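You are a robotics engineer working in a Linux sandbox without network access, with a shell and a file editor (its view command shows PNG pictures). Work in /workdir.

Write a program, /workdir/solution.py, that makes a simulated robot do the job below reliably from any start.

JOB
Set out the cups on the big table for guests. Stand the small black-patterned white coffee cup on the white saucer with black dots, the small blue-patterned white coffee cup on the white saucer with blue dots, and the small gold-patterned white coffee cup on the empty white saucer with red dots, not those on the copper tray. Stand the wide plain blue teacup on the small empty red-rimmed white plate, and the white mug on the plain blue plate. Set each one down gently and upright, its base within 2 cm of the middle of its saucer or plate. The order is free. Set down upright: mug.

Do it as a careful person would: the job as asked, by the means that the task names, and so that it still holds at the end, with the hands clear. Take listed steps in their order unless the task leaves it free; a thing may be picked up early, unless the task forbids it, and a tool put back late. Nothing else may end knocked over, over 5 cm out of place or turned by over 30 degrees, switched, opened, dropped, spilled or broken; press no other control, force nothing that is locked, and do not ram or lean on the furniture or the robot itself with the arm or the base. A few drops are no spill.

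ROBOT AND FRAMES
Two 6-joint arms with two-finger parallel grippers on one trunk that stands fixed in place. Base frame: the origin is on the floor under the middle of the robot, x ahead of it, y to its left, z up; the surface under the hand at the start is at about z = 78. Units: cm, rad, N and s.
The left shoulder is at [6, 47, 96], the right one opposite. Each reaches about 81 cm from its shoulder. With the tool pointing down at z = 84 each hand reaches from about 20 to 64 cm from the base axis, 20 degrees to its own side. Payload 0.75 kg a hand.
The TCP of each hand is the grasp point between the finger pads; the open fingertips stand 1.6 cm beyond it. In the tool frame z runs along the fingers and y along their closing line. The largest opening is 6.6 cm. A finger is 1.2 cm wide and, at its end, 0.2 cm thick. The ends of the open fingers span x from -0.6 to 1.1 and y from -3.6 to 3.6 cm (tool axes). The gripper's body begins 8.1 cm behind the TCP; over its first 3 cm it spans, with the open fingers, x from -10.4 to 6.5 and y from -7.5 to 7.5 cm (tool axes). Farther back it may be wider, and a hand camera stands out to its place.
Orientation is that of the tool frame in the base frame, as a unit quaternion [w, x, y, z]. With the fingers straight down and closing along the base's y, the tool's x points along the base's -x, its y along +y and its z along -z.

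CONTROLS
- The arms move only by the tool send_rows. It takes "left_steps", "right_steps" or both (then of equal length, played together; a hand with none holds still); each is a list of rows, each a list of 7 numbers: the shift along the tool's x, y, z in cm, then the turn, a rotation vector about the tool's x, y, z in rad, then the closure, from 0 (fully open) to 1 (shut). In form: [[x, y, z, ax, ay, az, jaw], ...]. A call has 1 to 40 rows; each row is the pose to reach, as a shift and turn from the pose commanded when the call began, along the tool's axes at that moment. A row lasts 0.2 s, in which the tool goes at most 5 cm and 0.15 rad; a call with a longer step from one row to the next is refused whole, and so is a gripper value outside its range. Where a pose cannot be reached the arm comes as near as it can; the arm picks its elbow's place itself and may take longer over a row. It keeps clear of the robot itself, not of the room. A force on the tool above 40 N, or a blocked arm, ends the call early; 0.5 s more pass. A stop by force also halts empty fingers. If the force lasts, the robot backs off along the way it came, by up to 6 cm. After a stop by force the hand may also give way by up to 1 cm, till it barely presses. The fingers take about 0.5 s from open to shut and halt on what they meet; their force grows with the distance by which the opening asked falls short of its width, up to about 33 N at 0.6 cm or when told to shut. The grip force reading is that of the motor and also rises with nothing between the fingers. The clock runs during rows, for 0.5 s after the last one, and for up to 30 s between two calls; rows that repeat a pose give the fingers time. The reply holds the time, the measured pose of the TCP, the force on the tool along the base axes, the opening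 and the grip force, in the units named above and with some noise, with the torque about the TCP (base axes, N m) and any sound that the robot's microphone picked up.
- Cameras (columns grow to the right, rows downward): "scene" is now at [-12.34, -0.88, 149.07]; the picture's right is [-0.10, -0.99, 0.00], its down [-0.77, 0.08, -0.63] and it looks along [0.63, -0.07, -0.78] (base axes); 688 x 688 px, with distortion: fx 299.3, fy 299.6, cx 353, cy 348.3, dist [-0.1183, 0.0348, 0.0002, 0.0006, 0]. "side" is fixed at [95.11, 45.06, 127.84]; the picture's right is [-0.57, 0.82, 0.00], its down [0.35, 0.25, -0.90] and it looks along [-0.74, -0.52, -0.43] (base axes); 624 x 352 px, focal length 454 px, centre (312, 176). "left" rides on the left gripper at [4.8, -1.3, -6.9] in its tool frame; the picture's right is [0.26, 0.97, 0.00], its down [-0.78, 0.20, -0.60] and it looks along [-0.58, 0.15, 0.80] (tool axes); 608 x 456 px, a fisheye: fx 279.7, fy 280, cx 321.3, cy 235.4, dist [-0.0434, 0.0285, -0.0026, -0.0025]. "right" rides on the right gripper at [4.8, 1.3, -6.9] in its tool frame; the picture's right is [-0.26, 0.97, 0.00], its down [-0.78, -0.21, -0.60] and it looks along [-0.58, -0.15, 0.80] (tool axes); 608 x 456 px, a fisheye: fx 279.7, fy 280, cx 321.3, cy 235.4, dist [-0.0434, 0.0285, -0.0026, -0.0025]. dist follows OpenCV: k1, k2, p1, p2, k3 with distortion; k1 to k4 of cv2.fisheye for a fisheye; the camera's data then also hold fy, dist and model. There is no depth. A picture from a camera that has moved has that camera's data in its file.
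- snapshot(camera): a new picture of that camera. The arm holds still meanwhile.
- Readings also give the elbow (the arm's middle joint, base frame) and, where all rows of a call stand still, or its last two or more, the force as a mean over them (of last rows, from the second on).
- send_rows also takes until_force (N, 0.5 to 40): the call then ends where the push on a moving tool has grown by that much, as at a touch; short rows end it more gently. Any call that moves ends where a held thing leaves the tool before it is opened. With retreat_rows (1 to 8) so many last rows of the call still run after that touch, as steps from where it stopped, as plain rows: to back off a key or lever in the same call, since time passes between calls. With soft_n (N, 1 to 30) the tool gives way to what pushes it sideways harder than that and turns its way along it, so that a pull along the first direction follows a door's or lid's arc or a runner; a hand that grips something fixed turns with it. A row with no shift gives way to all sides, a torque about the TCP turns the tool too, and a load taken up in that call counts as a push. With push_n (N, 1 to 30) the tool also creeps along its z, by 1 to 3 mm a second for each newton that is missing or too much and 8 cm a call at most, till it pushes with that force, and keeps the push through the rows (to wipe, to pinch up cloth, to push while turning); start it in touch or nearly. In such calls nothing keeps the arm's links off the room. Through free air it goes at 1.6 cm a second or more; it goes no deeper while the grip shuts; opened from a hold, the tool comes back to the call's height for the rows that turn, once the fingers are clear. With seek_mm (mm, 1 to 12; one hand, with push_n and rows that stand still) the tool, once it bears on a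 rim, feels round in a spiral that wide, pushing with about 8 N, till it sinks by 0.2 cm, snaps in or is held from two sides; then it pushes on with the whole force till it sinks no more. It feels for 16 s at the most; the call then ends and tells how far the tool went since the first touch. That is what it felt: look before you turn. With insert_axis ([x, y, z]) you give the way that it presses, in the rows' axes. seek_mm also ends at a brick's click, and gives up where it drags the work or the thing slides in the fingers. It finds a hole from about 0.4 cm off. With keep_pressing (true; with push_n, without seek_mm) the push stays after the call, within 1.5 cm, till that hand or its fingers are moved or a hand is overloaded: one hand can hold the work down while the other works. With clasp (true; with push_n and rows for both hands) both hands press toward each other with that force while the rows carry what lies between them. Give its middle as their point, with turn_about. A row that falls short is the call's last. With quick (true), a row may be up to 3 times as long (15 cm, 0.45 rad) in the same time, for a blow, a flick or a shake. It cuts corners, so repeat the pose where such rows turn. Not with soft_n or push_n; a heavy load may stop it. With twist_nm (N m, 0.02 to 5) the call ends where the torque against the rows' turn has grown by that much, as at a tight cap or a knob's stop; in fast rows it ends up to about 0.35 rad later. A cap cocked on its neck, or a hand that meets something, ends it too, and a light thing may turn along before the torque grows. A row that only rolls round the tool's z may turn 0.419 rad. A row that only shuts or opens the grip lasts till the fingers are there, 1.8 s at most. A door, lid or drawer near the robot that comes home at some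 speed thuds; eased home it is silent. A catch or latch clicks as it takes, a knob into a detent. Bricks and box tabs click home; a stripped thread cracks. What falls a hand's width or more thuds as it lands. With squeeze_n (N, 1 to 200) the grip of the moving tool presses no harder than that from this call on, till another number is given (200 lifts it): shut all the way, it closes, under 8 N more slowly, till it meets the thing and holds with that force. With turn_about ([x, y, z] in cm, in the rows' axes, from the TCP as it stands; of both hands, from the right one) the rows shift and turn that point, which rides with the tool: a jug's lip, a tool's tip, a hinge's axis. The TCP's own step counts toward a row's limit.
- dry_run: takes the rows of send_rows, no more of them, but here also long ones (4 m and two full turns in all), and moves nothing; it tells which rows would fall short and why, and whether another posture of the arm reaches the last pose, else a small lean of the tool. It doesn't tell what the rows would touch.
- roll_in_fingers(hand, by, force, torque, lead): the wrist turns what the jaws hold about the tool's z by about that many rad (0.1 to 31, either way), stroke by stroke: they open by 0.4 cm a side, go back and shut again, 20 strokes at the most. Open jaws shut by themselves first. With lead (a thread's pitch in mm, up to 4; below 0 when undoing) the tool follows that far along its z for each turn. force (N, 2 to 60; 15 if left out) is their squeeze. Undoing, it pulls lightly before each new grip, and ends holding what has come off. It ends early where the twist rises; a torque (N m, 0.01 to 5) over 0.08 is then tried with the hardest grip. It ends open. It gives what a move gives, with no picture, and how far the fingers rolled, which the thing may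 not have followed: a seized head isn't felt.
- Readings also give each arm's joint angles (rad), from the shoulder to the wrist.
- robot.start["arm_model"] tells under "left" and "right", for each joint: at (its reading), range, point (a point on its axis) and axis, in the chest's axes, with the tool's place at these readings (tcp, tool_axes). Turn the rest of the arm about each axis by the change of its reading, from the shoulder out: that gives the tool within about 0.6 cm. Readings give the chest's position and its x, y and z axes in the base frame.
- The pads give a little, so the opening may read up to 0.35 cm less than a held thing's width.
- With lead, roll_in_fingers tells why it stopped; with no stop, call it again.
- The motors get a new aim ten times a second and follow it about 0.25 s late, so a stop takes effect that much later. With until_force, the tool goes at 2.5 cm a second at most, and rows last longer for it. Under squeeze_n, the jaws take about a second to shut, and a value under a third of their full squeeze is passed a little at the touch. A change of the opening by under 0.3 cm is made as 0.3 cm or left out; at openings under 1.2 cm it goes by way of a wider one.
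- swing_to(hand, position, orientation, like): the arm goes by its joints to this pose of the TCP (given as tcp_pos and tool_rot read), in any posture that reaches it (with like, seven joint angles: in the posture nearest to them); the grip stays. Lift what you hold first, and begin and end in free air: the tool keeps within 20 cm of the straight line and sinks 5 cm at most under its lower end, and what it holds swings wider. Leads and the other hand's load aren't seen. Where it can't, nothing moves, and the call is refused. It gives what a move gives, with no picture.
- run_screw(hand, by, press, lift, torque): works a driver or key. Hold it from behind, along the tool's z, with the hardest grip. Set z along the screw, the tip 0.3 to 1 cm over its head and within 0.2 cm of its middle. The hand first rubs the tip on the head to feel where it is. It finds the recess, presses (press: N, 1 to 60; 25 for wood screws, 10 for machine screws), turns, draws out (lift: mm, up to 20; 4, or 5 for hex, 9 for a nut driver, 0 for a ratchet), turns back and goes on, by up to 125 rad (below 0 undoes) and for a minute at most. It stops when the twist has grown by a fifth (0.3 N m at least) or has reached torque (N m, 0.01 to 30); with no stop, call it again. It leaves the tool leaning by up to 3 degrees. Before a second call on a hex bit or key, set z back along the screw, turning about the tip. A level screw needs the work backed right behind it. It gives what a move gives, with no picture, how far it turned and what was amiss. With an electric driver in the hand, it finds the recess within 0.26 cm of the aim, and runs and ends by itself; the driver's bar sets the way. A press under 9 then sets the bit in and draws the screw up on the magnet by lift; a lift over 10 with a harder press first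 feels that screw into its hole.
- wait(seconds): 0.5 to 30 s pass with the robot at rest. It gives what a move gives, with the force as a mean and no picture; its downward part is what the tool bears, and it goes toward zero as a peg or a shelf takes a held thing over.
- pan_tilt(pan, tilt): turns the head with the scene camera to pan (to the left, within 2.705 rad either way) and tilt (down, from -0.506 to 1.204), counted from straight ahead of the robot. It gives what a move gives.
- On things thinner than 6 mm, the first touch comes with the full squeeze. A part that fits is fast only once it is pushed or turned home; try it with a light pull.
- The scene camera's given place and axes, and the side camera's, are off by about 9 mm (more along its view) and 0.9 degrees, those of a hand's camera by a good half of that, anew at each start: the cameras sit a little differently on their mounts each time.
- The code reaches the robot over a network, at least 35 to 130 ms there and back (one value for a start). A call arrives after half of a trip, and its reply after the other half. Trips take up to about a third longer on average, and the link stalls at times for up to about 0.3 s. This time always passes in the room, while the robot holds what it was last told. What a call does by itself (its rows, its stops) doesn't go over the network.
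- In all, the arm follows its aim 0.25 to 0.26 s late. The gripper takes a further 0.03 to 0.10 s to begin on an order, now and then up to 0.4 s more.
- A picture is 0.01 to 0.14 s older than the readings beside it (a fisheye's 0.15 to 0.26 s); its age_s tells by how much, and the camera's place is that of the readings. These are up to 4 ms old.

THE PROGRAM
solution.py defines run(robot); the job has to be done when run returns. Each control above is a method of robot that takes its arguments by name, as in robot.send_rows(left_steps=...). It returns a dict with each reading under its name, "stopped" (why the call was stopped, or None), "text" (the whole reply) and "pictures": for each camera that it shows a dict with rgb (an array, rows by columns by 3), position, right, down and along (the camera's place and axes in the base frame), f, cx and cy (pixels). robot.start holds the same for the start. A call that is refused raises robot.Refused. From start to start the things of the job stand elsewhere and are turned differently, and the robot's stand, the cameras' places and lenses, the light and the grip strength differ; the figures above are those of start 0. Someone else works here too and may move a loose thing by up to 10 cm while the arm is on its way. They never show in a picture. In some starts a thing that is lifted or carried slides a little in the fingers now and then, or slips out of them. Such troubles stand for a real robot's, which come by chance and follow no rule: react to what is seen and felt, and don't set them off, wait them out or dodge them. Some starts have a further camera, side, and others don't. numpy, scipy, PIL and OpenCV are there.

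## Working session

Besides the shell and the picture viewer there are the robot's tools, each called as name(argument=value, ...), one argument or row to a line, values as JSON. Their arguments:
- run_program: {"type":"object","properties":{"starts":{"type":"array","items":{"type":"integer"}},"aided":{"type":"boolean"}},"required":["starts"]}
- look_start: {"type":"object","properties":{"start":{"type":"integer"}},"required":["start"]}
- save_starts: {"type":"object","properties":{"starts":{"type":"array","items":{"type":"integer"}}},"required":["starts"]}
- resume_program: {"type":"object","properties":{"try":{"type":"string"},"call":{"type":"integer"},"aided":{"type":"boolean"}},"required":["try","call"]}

Start 0 reads:
clock: 0.0
left_tcp_pos: [26.41, 12.13, 109.64]
left_tool_rot: [-0.002, 0.0, 1.0, 0.004]
left_ft_force: [-0.4, 0.6, -0.3]
left_torque: [0.04, 0.02, -0.02]
left_finger_gap: 6.59
left_finger_force: 0.0
left_joint angles: [1.042, 0.173, 0.0, 1.229, -0.002, 1.752, 1.042]
left_elbow: [11.61, 37.5, 124.5]
right_tcp_pos: [38.22, -16.92, 99.3]
right_tool_rot: [-0.004, 0.0, 1.0, -0.004]
right_ft_force: [0.3, 0.7, 0.2]
right_torque: [0.03, -0.04, -0.03]
right_finger_gap: 6.59
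right_finger_force: 0.1
right_joint angles: [0.752, 0.298, 0.0, 1.393, 0.0, 1.461, 0.75]
right_elbow: [16.6, -37.11, 122.9]
chest position: [-0.0, -0.0, 96.0]
chest axes: [[1.0, -0.0002, 0.0], [0.0002, 1.0, 0.0], [0.0, 0.0, 1.0]]
head pan, tilt: [-0.105, 0.892]
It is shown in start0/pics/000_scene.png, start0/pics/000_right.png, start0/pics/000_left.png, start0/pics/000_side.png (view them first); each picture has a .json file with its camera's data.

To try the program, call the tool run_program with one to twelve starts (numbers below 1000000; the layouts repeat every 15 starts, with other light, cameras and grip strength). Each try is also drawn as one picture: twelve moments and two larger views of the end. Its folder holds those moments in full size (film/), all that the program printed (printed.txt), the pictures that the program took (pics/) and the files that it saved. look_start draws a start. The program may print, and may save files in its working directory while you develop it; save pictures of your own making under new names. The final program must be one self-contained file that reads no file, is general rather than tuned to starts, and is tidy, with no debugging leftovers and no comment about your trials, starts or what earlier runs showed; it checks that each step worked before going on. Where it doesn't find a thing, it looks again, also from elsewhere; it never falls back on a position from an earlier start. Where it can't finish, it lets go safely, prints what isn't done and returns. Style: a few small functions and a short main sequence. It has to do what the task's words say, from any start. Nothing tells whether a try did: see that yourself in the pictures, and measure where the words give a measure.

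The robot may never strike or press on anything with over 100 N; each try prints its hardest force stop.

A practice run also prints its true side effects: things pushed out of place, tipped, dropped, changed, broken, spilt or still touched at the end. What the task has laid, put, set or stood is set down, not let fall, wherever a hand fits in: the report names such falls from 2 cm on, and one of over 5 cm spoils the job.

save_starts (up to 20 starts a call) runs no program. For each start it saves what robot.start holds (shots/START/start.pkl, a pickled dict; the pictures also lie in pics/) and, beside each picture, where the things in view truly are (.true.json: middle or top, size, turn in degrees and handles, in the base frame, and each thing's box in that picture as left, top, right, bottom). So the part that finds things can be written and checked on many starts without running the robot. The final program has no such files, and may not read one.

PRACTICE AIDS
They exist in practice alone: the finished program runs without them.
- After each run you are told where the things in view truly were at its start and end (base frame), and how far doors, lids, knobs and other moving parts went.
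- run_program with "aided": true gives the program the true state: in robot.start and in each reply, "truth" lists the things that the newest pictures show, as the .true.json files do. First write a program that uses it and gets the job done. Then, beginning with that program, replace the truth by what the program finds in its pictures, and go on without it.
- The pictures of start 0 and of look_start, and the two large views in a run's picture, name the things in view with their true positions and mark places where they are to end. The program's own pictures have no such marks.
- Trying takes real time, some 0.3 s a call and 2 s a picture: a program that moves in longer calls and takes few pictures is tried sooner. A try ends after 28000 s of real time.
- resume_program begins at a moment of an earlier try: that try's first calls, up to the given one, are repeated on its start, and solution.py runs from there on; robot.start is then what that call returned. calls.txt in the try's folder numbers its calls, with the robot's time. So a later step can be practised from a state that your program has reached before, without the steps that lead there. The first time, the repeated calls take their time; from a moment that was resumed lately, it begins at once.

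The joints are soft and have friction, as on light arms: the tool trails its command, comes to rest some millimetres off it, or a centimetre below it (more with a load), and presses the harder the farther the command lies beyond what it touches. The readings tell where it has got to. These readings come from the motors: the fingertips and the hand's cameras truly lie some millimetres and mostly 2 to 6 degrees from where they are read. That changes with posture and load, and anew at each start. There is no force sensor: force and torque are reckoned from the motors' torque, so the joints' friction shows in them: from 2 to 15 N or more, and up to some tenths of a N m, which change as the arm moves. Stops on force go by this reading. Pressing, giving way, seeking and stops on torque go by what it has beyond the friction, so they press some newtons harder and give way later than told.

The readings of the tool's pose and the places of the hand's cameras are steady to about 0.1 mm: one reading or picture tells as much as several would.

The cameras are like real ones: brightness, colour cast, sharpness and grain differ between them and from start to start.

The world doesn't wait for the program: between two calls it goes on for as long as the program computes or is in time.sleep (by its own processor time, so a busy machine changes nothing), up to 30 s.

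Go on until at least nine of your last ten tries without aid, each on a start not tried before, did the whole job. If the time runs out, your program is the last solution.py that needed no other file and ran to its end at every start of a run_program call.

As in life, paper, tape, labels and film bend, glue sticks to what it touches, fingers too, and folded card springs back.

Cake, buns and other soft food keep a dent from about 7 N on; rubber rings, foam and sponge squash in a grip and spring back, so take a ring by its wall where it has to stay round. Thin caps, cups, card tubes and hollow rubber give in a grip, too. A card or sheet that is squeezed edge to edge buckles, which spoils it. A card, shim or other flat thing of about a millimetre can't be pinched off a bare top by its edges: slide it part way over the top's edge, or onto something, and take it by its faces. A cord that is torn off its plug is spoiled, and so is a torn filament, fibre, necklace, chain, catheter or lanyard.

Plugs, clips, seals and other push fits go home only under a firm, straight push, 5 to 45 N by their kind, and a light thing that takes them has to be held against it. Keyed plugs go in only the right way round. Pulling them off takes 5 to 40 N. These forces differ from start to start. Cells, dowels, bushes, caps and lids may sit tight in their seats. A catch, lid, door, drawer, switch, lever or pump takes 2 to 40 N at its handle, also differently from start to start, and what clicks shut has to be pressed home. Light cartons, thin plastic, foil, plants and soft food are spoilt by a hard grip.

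```bash
cd /workdir; ls -laR . | head -50; cat start0/pics/*.json | head -150; nproc; python3 -c "import cv2, numpy, scipy; print(cv2.__version__, numpy.__version__, scipy.__version__)"; python3 --version; pip list 2>/dev/null
```

```text
.:
total 16
drwxr-xr-x  4 agent agent 4096 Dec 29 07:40 .
drwxr-xr-x 22 root  root  4096 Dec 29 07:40 ..
drwxr-xr-x  2 agent agent 4096 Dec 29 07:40 pics
drwxr-xr-x  3 agent agent 4096 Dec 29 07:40 start0

./pics:
total 8
drwxr-xr-x 2 agent agent 4096 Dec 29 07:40 .
drwxr-xr-x 4 agent agent 4096 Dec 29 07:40 ..

./start0:
total 12
drwxr-xr-x 3 agent agent 4096 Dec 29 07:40 .
drwxr-xr-x 4 agent agent 4096 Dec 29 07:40 ..
drwxr-xr-x 2 agent agent 4096 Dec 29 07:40 pics

./start0/pics:
total 1852
drwxr-xr-x 2 agent agent   4096 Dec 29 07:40 .
drwxr-xr-x 3 agent agent   4096 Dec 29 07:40 ..
-rw-r--r-- 1 agent agent    274 Jan  1  1970 000_left.json
-rw-r--r-- 1 agent agent 366722 Jan  1  1970 000_left.png
-rw-r--r-- 1 agent agent    274 Jan  1  1970 000_right.json
-rw-r--r-- 1 agent agent 365111 Jan  1  1970 000_right.png
-rw-r--r-- 1 agent agent    275 Jan  1  1970 000_scene.json
-rw-r--r-- 1 agent agent 725889 Jan  1  1970 000_scene.png
-rw-r--r-- 1 agent agent    196 Jan  1  1970 000_side.json
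-rw-r--r-- 1 agent agent 403462 Jan  1  1970 000_side.png
{"position": [21.68, 10.86, 116.61], "right": [-0.2548, 0.9669, 0.0107], "down": [0.7779, 0.1984, 0.5962], "along": [0.5743, 0.1603, -0.8028], "f": 279.7, "cx": 321.3, "cy": 235.4, "fy": 280.0, "dist": [-0.0434, 0.0285, -0.0026, -0.0025], "model": "fisheye", "age_s": 0.226}{"position": [33.51, -15.52, 106.4], "right": [0.2574, 0.9663, -0.0081], "down": [0.7793, -0.2026, 0.593], "along": [0.5713, -0.159, -0.8052], "f": 279.7, "cx": 321.3, "cy": 235.4, "fy": 280.0, "dist": [-0.0434, 0.0285, -0.0026, -0.0025], "model": "fisheye", "age_s": 0.237}{"position": [-12.34, -0.88, 149.07], "right": [-0.1049, -0.9945, 0.0], "down": [-0.7735, 0.0816, -0.6286], "along": [0.6251, -0.0659, -0.7778], "f": 299.3, "cx": 353.0, "cy": 348.3, "fy": 299.6, "dist": [-0.1183, 0.0348, 0.0002, 0.0006, 0], "model": "radial", "age_s": 0.03}{"position": [95.11, 45.06, 127.84], "right": [-0.5741, 0.8188, 0.0], "down": [0.3538, 0.2481, -0.9018], "along": [-0.7384, -0.5178, -0.4321], "f": 454.1, "cx": 312.0, "cy": 176.0, "age_s": 0.035}2
4.12.0 2.3.5 1.16.1
Python 3.13.15
```

View /workdir/start0/pics/000_scene.png

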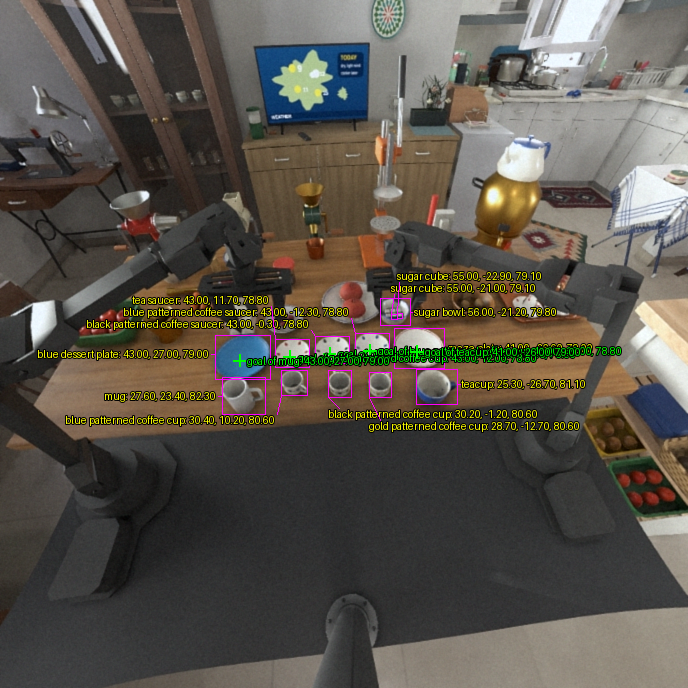

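View /workdir/start0/pics/000_right.png

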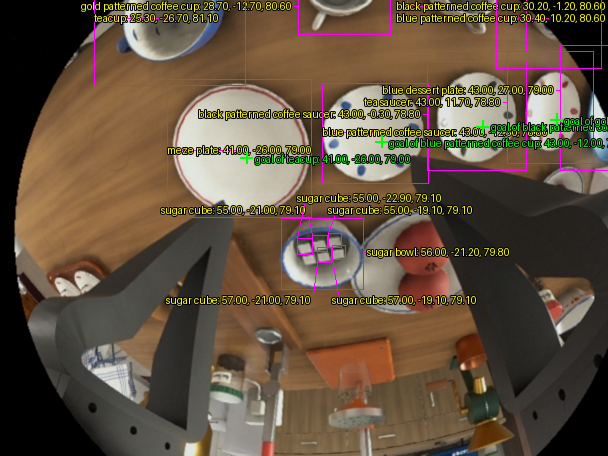

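View /workdir/start0/pics/000_left.png

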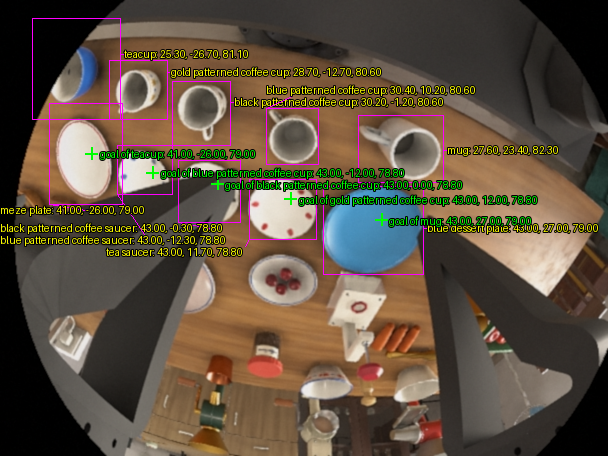

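View /workdir/start0/pics/000_side.png

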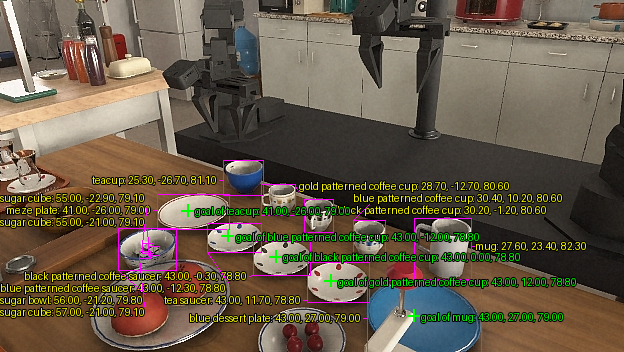

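save_starts(
  starts=[0,1,2,3,4,5,6,7,8,9,10,11,12,13,14,15,16,17,18,19],
)

```text
shots/0: start.pkl, pics/000_scene.true.json, pics/000_right.true.json, pics/000_left.true.json, pics/000_side.true.json
shots/1: start.pkl, pics/000_scene.true.json, pics/000_right.true.json, pics/000_left.true.json, pics/000_side.true.json
shots/2: start.pkl, pics/000_scene.true.json, pics/000_right.true.json, pics/000_left.true.json, pics/000_side.true.json
shots/3: start.pkl, pics/000_scene.true.json, pics/000_right.true.json, pics/000_left.true.json, pics/000_side.true.json
shots/4: start.pkl, pics/000_scene.true.json, pics/000_right.true.json, pics/000_left.true.json, pics/000_side.true.json
shots/5: start.pkl, pics/000_scene.true.json, pics/000_right.true.json, pics/000_left.true.json, pics/000_side.true.json
shots/6: start.pkl, pics/000_scene.true.json, pics/000_right.true.json, pics/000_left.true.json, pics/000_side.true.json
shots/7: start.pkl, pics/000_scene.true.json, pics/000_right.true.json, pics/000_left.true.json, pics/000_side.true.json
shots/8: start.pkl, pics/000_scene.true.json, pics/000_right.true.json, pics/000_left.true.json, pics/000_side.true.json
shots/9: start.pkl, pics/000_scene.true.json, pics/000_right.true.json, pics/000_left.true.json, pics/000_side.true.json
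shots/10: start.pkl, pics/000_scene.true.json, pics/000_right.true.json, pics/000_left.true.json, pics/000_side.true.json
shots/11: start.pkl, pics/000_scene.true.json, pics/000_right.true.json, pics/000_left.true.json, pics/000_side.true.json
shots/12: start.pkl, pics/000_scene.true.json, pics/000_right.true.json, pics/000_left.true.json, pics/000_side.true.json
shots/13: start.pkl, pics/000_scene.true.json, pics/000_right.true.json, pics/000_left.true.json, pics/000_side.true.json
shots/14: start.pkl, pics/000_scene.true.json, pics/000_right.true.json, pics/000_left.true.json, pics/000_side.true.json
shots/15: start.pkl, pics/000_scene.true.json, pics/000_right.true.json, pics/000_left.true.json, pics/000_side.true.json
shots/16: start.pkl, pics/000_scene.true.json, pics/000_right.true.json, pics/000_left.true.json, pics/000_side.true.json
shots/17: start.pkl, pics/000_scene.true.json, pics/000_right.true.json, pics/000_left.true.json, pics/000_side.true.json
shots/18: start.pkl, pics/000_scene.true.json, pics/000_right.true.json, pics/000_left.true.json, pics/000_side.true.json
shots/19: start.pkl, pics/000_scene.true.json, pics/000_right.true.json, pics/000_left.true.json, pics/000_side.true.json
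```

```bash
cd /workdir; ls shots/0 shots/0/pics; cat shots/0/pics/000_scene.true.json; python3 -c "
import pickle
s=pickle.load(open('shots/0/start.pkl','rb'))
for k,v in s.items():
    if k=='pictures':
        for c,p in v.items(): print(c,{a:(b if a!='rgb' else b.shape) for a,b in p.items()})
    else: print(k,':',v)
"
```

```text
shots/0:
pics
start.pkl

shots/0/pics:
000_left.json
000_left.png
000_left.true.json
000_right.json
000_right.png
000_right.true.json
000_scene.json
000_scene.png
000_scene.true.json
000_side.json
000_side.png
000_side.true.json
{"time_s": 0.0, "things": [{"name": "black patterned coffee cup", "centre": [30.2, -1.2, 80.6], "size": [7.4, 5.7, 5.2], "yaw": 18.0, "tilt": 0, "foot_top_z": [78.0, 83.2], "box": [328, 370, 351, 397]}, {"name": "black patterned coffee saucer", "centre": [43.0, -0.3, 78.8], "size": [9.9, 10.1, 1.6], "yaw": -90.0, "tilt": 0, "foot_top_z": [78.0, 79.6], "box": [315, 336, 349, 363]}, {"name": "blue patterned coffee cup", "centre": [30.4, 10.2, 80.6], "size": [7.4, 5.7, 5.2], "yaw": -127.0, "tilt": 0, "foot_top_z": [78.0, 83.2], "box": [281, 370, 307, 395]}, {"name": "blue patterned coffee saucer", "centre": [43.0, -12.3, 78.8], "size": [9.9, 10.1, 1.6], "yaw": -90.0, "tilt": 0, "foot_top_z": [78.0, 79.6], "box": [355, 333, 389, 360]}, {"name": "gold patterned coffee cup", "centre": [28.7, -12.7, 80.6], "size": [7.4, 5.7, 5.2], "yaw": -41.0, "tilt": 0, "foot_top_z": [78.0, 83.2], "box": [369, 372, 391, 397]}, {"name": "tea saucer", "centre": [43.0, 11.7, 78.8], "size": [9.9, 10.1, 1.6], "yaw": -90.0, "tilt": 0, "foot_top_z": [78.0, 79.6], "box": [275, 339, 309, 367]}, {"name": "teacup", "centre": [25.3, -26.7, 81.1], "size": [11.2, 8.6, 6.2], "yaw": -90.0, "tilt": 0, "foot_top_z": [78.0, 84.2], "handles": [[25.3, -31.9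, 82.0]], "box": [416, 369, 457, 404]}, {"name": "meze plate", "centre": [41.0, -26.0, 79.0], "size": [15.0, 15.0, 2.1], "yaw": -90.0, "tilt": 0, "foot_top_z": [78.0, 80.1], "box": [394, 328, 444, 368]}, {"name": "mug", "centre": [27.6, 23.4, 82.3], "size": [9.6, 6.4, 8.5], "yaw": -90.0, "tilt": 0, "foot_top_z": [78.0, 86.5], "box": [222, 377, 265, 414]}, {"name": "blue dessert plate", "centre": [43.0, 27.0, 79.0], "size": [16.6, 16.6, 2.1], "yaw": -90.0, "tilt": 0, "foot_top_z": [78.0, 80.1], "box": [215, 335, 270, 379]}, {"name": "sugar cube", "centre": [55.0, -19.1, 79.1], "size": [1.5, 1.5, 1.1], "yaw": -91.0, "tilt": 0, "foot_top_z": [78.6, 79.7]}, {"name": "sugar cube", "centre": [55.0, -21.0, 79.1], "size": [1.5, 1.5, 1.1], "yaw": -92.0, "tilt": 0, "foot_top_z": [78.6, 79.7], "box": [391, 314, 397, 319]}, {"name": "sugar cube", "centre": [55.0, -22.9, 79.1], "size": [1.5, 1.5, 1.1], "yaw": -90.0, "tilt": 0, "foot_top_z": [78.6, 79.7], "box": [397, 313, 402, 318]}, {"name": "sugar bowl", "centre": [56.0, -21.2, 79.8], "size": [9.7, 9.8, 3.6], "yaw": -90.0, "tilt": 0, "foot_top_z": [78.0, 81.6], "box": [380, 298, 410, 325]}, {"name": "sugar cube", "centre": [57.0, -19.1, 79.1], "size": [1.5, 1.5, 1.1], "yaw": -93.0, "tilt": 0, "foot_top_z": [78.6, 79.7]}, {"name": "sugar cube", "centre": [57.0, -21.0, 79.1], "size": [1.5, 1.5, 1.1], "yaw": -93.0, "tilt": 0, "foot_top_z": [78.6, 79.7]}]}stopped : None
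text : clock: 0.0
left_tcp_pos: [26.41, 12.13, 109.64]
left_tool_rot: [-0.002, 0.0, 1.0, 0.004]
left_ft_force: [-0.4, 0.6, -0.3]
left_torque: [0.04, 0.02, -0.02]
left_finger_gap: 6.59
left_finger_force: 0.0
left_joint angles: [1.042, 0.173, 0.0, 1.229, -0.002, 1.752, 1.042]
left_elbow: [11.61, 37.5, 124.5]
right_tcp_pos: [38.22, -16.92, 99.3]
right_tool_rot: [-0.004, 0.0, 1.0, -0.004]
right_ft_force: [0.3, 0.7, 0.2]
right_torque: [0.03, -0.04, -0.03]
right_finger_gap: 6.59
right_finger_force: 0.1
right_joint angles: [0.752, 0.298, 0.0, 1.393, 0.0, 1.461, 0.75]
right_elbow: [16.6, -37.11, 122.9]
chest position: [-0.0, -0.0, 96.0]
chest axes: [[1.0, -0.0002, 0.0], [0.0002, 1.0, 0.0], [0.0, 0.0, 1.0]]
head pan, tilt: [-0.105, 0.892]
clock : 0.0
left_tcp_pos : [26.41, 12.13, 109.64]
left_tool_rot : [-0.002, 0.0, 1.0, 0.004]
left_ft_force : [-0.4, 0.6, -0.3]
left_torque : [0.04, 0.02, -0.02]
left_finger_gap : 6.59
left_finger_force : 0.0
left_joint angles : [1.042, 0.173, 0.0, 1.229, -0.002, 1.752, 1.042]
left_elbow : [11.61, 37.5, 124.5]
right_tcp_pos : [38.22, -16.92, 99.3]
right_tool_rot : [-0.004, 0.0, 1.0, -0.004]
right_ft_force : [0.3, 0.7, 0.2]
right_torque : [0.03, -0.04, -0.03]
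right_finger_gap : 6.59
right_finger_force : 0.1
right_joint angles : [0.752, 0.298, 0.0, 1.393, 0.0, 1.461, 0.75]
right_elbow : [16.6, -37.11, 122.9]
chest position : [-0.0, -0.0, 96.0]
chest axes : [[1.0, -0.0002, 0.0], [0.0002, 1.0, 0.0], [0.0, 0.0, 1.0]]
head pan, tilt : [-0.105, 0.892]
scene {'position': array([-12.34,  -0.88, 149.07]), 'right': array([-0.1049, -0.9945,  0.    ]), 'down': array([-0.7735,  0.0816, -0.6286]), 'along': array([ 0.6251, -0.0659, -0.7778]), 'f': 299.3, 'cx': 353.0, 'cy': 348.3, 'fy': 299.6, 'dist': array([-0.1183,  0.0348,  0.0002,  0.0006,  0.    ]), 'model': 'radial', 'age_s': 0.03, 'rgb': (688, 688, 3)}
right {'position': array([ 33.51, -15.52, 106.4 ]), 'right': array([ 0.2574,  0.9663, -0.0081]), 'down': array([ 0.7793, -0.2026,  0.593 ]), 'along': array([ 0.5713, -0.159 , -0.8052]), 'f': 279.7, 'cx': 321.3, 'cy': 235.4, 'fy': 280.0, 'dist': array([-0.0434,  0.0285, -0.0026, -0.0025]), 'model': 'fisheye', 'age_s': 0.237, 'rgb': (456, 608, 3)}
left {'position': array([ 21.68,  10.86, 116.61]), 'right': array([-0.2548,  0.9669,  0.0107]), 'down': array([0.7779, 0.1984, 0.5962]), 'along': array([ 0.5743,  0.1603, -0.8028]), 'f': 279.7, 'cx': 321.3, 'cy': 235.4, 'fy': 280.0, 'dist': array([-0.0434,  0.0285, -0.0026, -0.0025]), 'model': 'fisheye', 'age_s': 0.226, 'rgb': (456, 608, 3)}
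side {'position': array([ 95.11,  45.06, 127.84]), 'right': array([-0.5741,  0.8188,  0.    ]), 'down': array([ 0.3538,  0.2481, -0.9018]), 'along': array([-0.7384, -0.5178, -0.4321]), 'f': 454.1, 'cx': 312.0, 'cy': 176.0, 'age_s': 0.035, 'rgb': (352, 624, 3)}
arm_model : {'left': {'at': [1.04214, 0.17261, 0.0, 1.22784, -0.00105, 1.75161, 1.04126], 'range': [[-3.05433, 3.05433], [-1.81514, 1.22173], [0.0, 0.0], [0.03491, 3.10669], [-3.05433, 3.05433], [-1.8326, 2.19911], [-3.05433, 3.05433]], 'point': [[6.0, 47.0, -4.8], [6.0, 47.0, 0.0], [6.0, 47.0, 0.0], [11.56, 37.49, 28.53], [21.5, 20.47, 31.92], [26.47, 11.96, 33.62], [26.43, 12.06, 23.14]], 'axis': [[0.0, 0.0, -1.0], [0.8634, 0.5044, 0.0], [0.0, 0.0, 0.0], [0.8634, 0.5044, 0.0], [-0.4972, 0.851, -0.1695], [0.8633, 0.5046, 0.0011], [0.0044, -0.0096, 0.9999]], 'slides': [False, False, False, False, False, False, False], 'tcp': [26.39, 12.15, 13.64], 'tool_axes': [[-1.0, -0.0002, 0.0036], [-0.0002, 1.0, 0.0096], [-0.0036, 0.0096, -0.9999]]}, 'right': {'at': [0.75136, 0.29915, 0.0, 1.39312, -0.00035, 1.46014, 0.75084], 'range': [[-3.05433, 3.05433], [-1.81514, 1.22173], [0.0, 0.0], [0.03491, 3.10669], [-3.05433, 3.05433], [-1.8326, 2.19911], [-3.05433, 3.05433]], 'point': [[6.0, -47.0, -4.81], [6.0, -47.0, 0.0], [6.0, -47.0, 0.0], [16.62, -37.08, 26.91], [31.13, -23.53, 24.49], [38.38, -16.75, 23.27], [38.3, -16.83, 12.8]], 'axis': [[0.0, 0.0, 1.0], [-0.6827, 0.7307, 0.0], [0.0, 0.0, 0.0], [-0.6827, 0.7307, 0.0], [0.7253, 0.6776, -0.1213], [-0.6827, 0.7307, -0.0003], [-0.0078, -0.0077, -0.9999]], 'slides': [False, False, False, False, False, False, False], 'tcp': [38.23, -16.9, 3.3], 'tool_axes': [[-1.0, 0.0002, 0.007], [0.0002, 1.0, -0.0077], [-0.007, -0.0077, -0.9999]]}}
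```

```bash
cd /workdir; cat > show.py <<'E'
import json,pickle,sys
for i in range(20):
    s=pickle.load(open(f'shots/{i}/start.pkl','rb'))
    T={}
    for c in ['scene','left','right','side']:
        try:
            for t in json.load(open(f'shots/{i}/pics/000_{c}.true.json'))['things']:
                if 'sugar cube' in t['name']: continue
                T[t['name']]=t
        except Exception as e: pass
    print('---',i,list(s['pictures']),s['left_tcp_pos'],s['right_tcp_pos'],s['head pan, tilt'],s['chest position'],s['pictures']['scene']['position'])
    for n,t in T.items(): print('  ',n,t['centre'],t['size'],t['yaw'],t['tilt'],t['foot_top_z'],t.get('handles',''))
E
python3 show.py
```

```text
--- 0 ['scene', 'right', 'left', 'side'] [26.41, 12.13, 109.64] [38.22, -16.92, 99.3] [-0.105, 0.892] [-0.0, -0.0, 96.0] [-12.34  -0.88 149.07]
   black patterned coffee cup [30.2, -1.2, 80.6] [7.4, 5.7, 5.2] 18.0 0 [78.0, 83.2] 
   black patterned coffee saucer [43.0, -0.3, 78.8] [9.9, 10.1, 1.6] -90.0 0 [78.0, 79.6] 
   blue patterned coffee cup [30.4, 10.2, 80.6] [7.4, 5.7, 5.2] -127.0 0 [78.0, 83.2] 
   blue patterned coffee saucer [43.0, -12.3, 78.8] [9.9, 10.1, 1.6] -90.0 0 [78.0, 79.6] 
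   gold patterned coffee cup [28.7, -12.7, 80.6] [7.4, 5.7, 5.2] -41.0 0 [78.0, 83.2] 
   tea saucer [43.0, 11.7, 78.8] [9.9, 10.1, 1.6] -90.0 0 [78.0, 79.6] 
   teacup [25.3, -26.7, 81.1] [11.2, 8.6, 6.2] -90.0 0 [78.0, 84.2] [[25.3, -31.9, 82.0]]
   meze plate [41.0, -26.0, 79.0] [15.0, 15.0, 2.1] -90.0 0 [78.0, 80.1] 
   mug [27.6, 23.4, 82.3] [9.6, 6.4, 8.5] -90.0 0 [78.0, 86.5] 
   blue dessert plate [43.0, 27.0, 79.0] [16.6, 16.6, 2.1] -90.0 0 [78.0, 80.1] 
   sugar bowl [56.0, -21.2, 79.8] [9.7, 9.8, 3.6] -90.0 0 [78.0, 81.6] 
--- 1 ['scene', 'right', 'left', 'side'] [27.52, 9.2, 107.65] [30.68, -17.72, 107.23] [-0.04, 0.813] [0.01, -0.01, 95.99] [-11.83  -0.35 149.76]
   black patterned coffee cup [28.2, -4.1, 80.6] [7.4, 5.7, 5.2] -160.0 0 [78.0, 83.2] 
   black patterned coffee saucer [42.5, -5.3, 78.8] [9.9, 10.1, 1.6] 87.0 0 [78.0, 79.6] 
   blue patterned coffee cup [32.8, 5.6, 80.6] [7.4, 5.7, 5.2] -106.0 0 [78.0, 83.2] 
   blue patterned coffee saucer [48.0, -17.3, 78.8] [9.9, 10.1, 1.6] -90.0 0 [78.0, 79.6] 
   gold patterned coffee cup [30.0, -22.3, 80.6] [7.4, 5.7, 5.2] 106.0 0 [78.0, 83.2] 
   tea saucer [48.0, 6.7, 78.8] [9.9, 10.1, 1.6] -90.0 0 [78.0, 79.6] 
   teacup [30.8, -38.6, 81.1] [11.2, 8.6, 6.2] -90.0 0 [78.0, 84.2] [[30.8, -43.8, 82.0]]
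   meze plate [46.0, -31.0, 79.0] [15.0, 15.0, 2.1] -90.0 0 [78.0, 80.1] 
   mug [32.5, 19.7, 82.3] [9.6, 6.4, 8.5] -90.0 0 [78.0, 86.5] 
   blue dessert plate [48.0, 22.0, 79.0] [16.6, 16.6, 2.1] -90.0 0 [78.0, 80.1] Traceback (most recent call last):
  File "/workdir/show.py", line 12, in <module>
    for n,t in T.items(): print('  ',n,t['centre'],t['size'],t['yaw'],t['tilt'],t['foot_top_z'],t.get('handles',''))
                                                   ~^^^^^^^^
KeyError: 'size'
```

```bash
cd /workdir; python3 -c "
import pickle,numpy as np
from PIL import Image
ims=[]
for i in range(16):
    s=pickle.load(open(f'shots/{i}/start.pkl','rb'))
    ims.append(s['pictures']['scene']['rgb'][230:480,100:600])
    print(s['pictures']['scene']['rgb'].shape)
for k in range(2):
  g=np.vstack([np.hstack(ims[8*k+r*2:8*k+r*2+2]) for r in range(4)])
  Image.fromarray(g).resize((1600,1600),Image.LANCZOS).save(f'/tmp/g{k}.png')
"
```

```text
(688, 688, 3)
(688, 688, 3)
(688, 688, 3)
(688, 688, 3)
(688, 688, 3)
(688, 688, 3)
(688, 688, 3)
(688, 688, 3)
(688, 688, 3)
(688, 688, 3)
(688, 688, 3)
(688, 688, 3)
(688, 688, 3)
(688, 688, 3)
(688, 688, 3)
(688, 688, 3)
```

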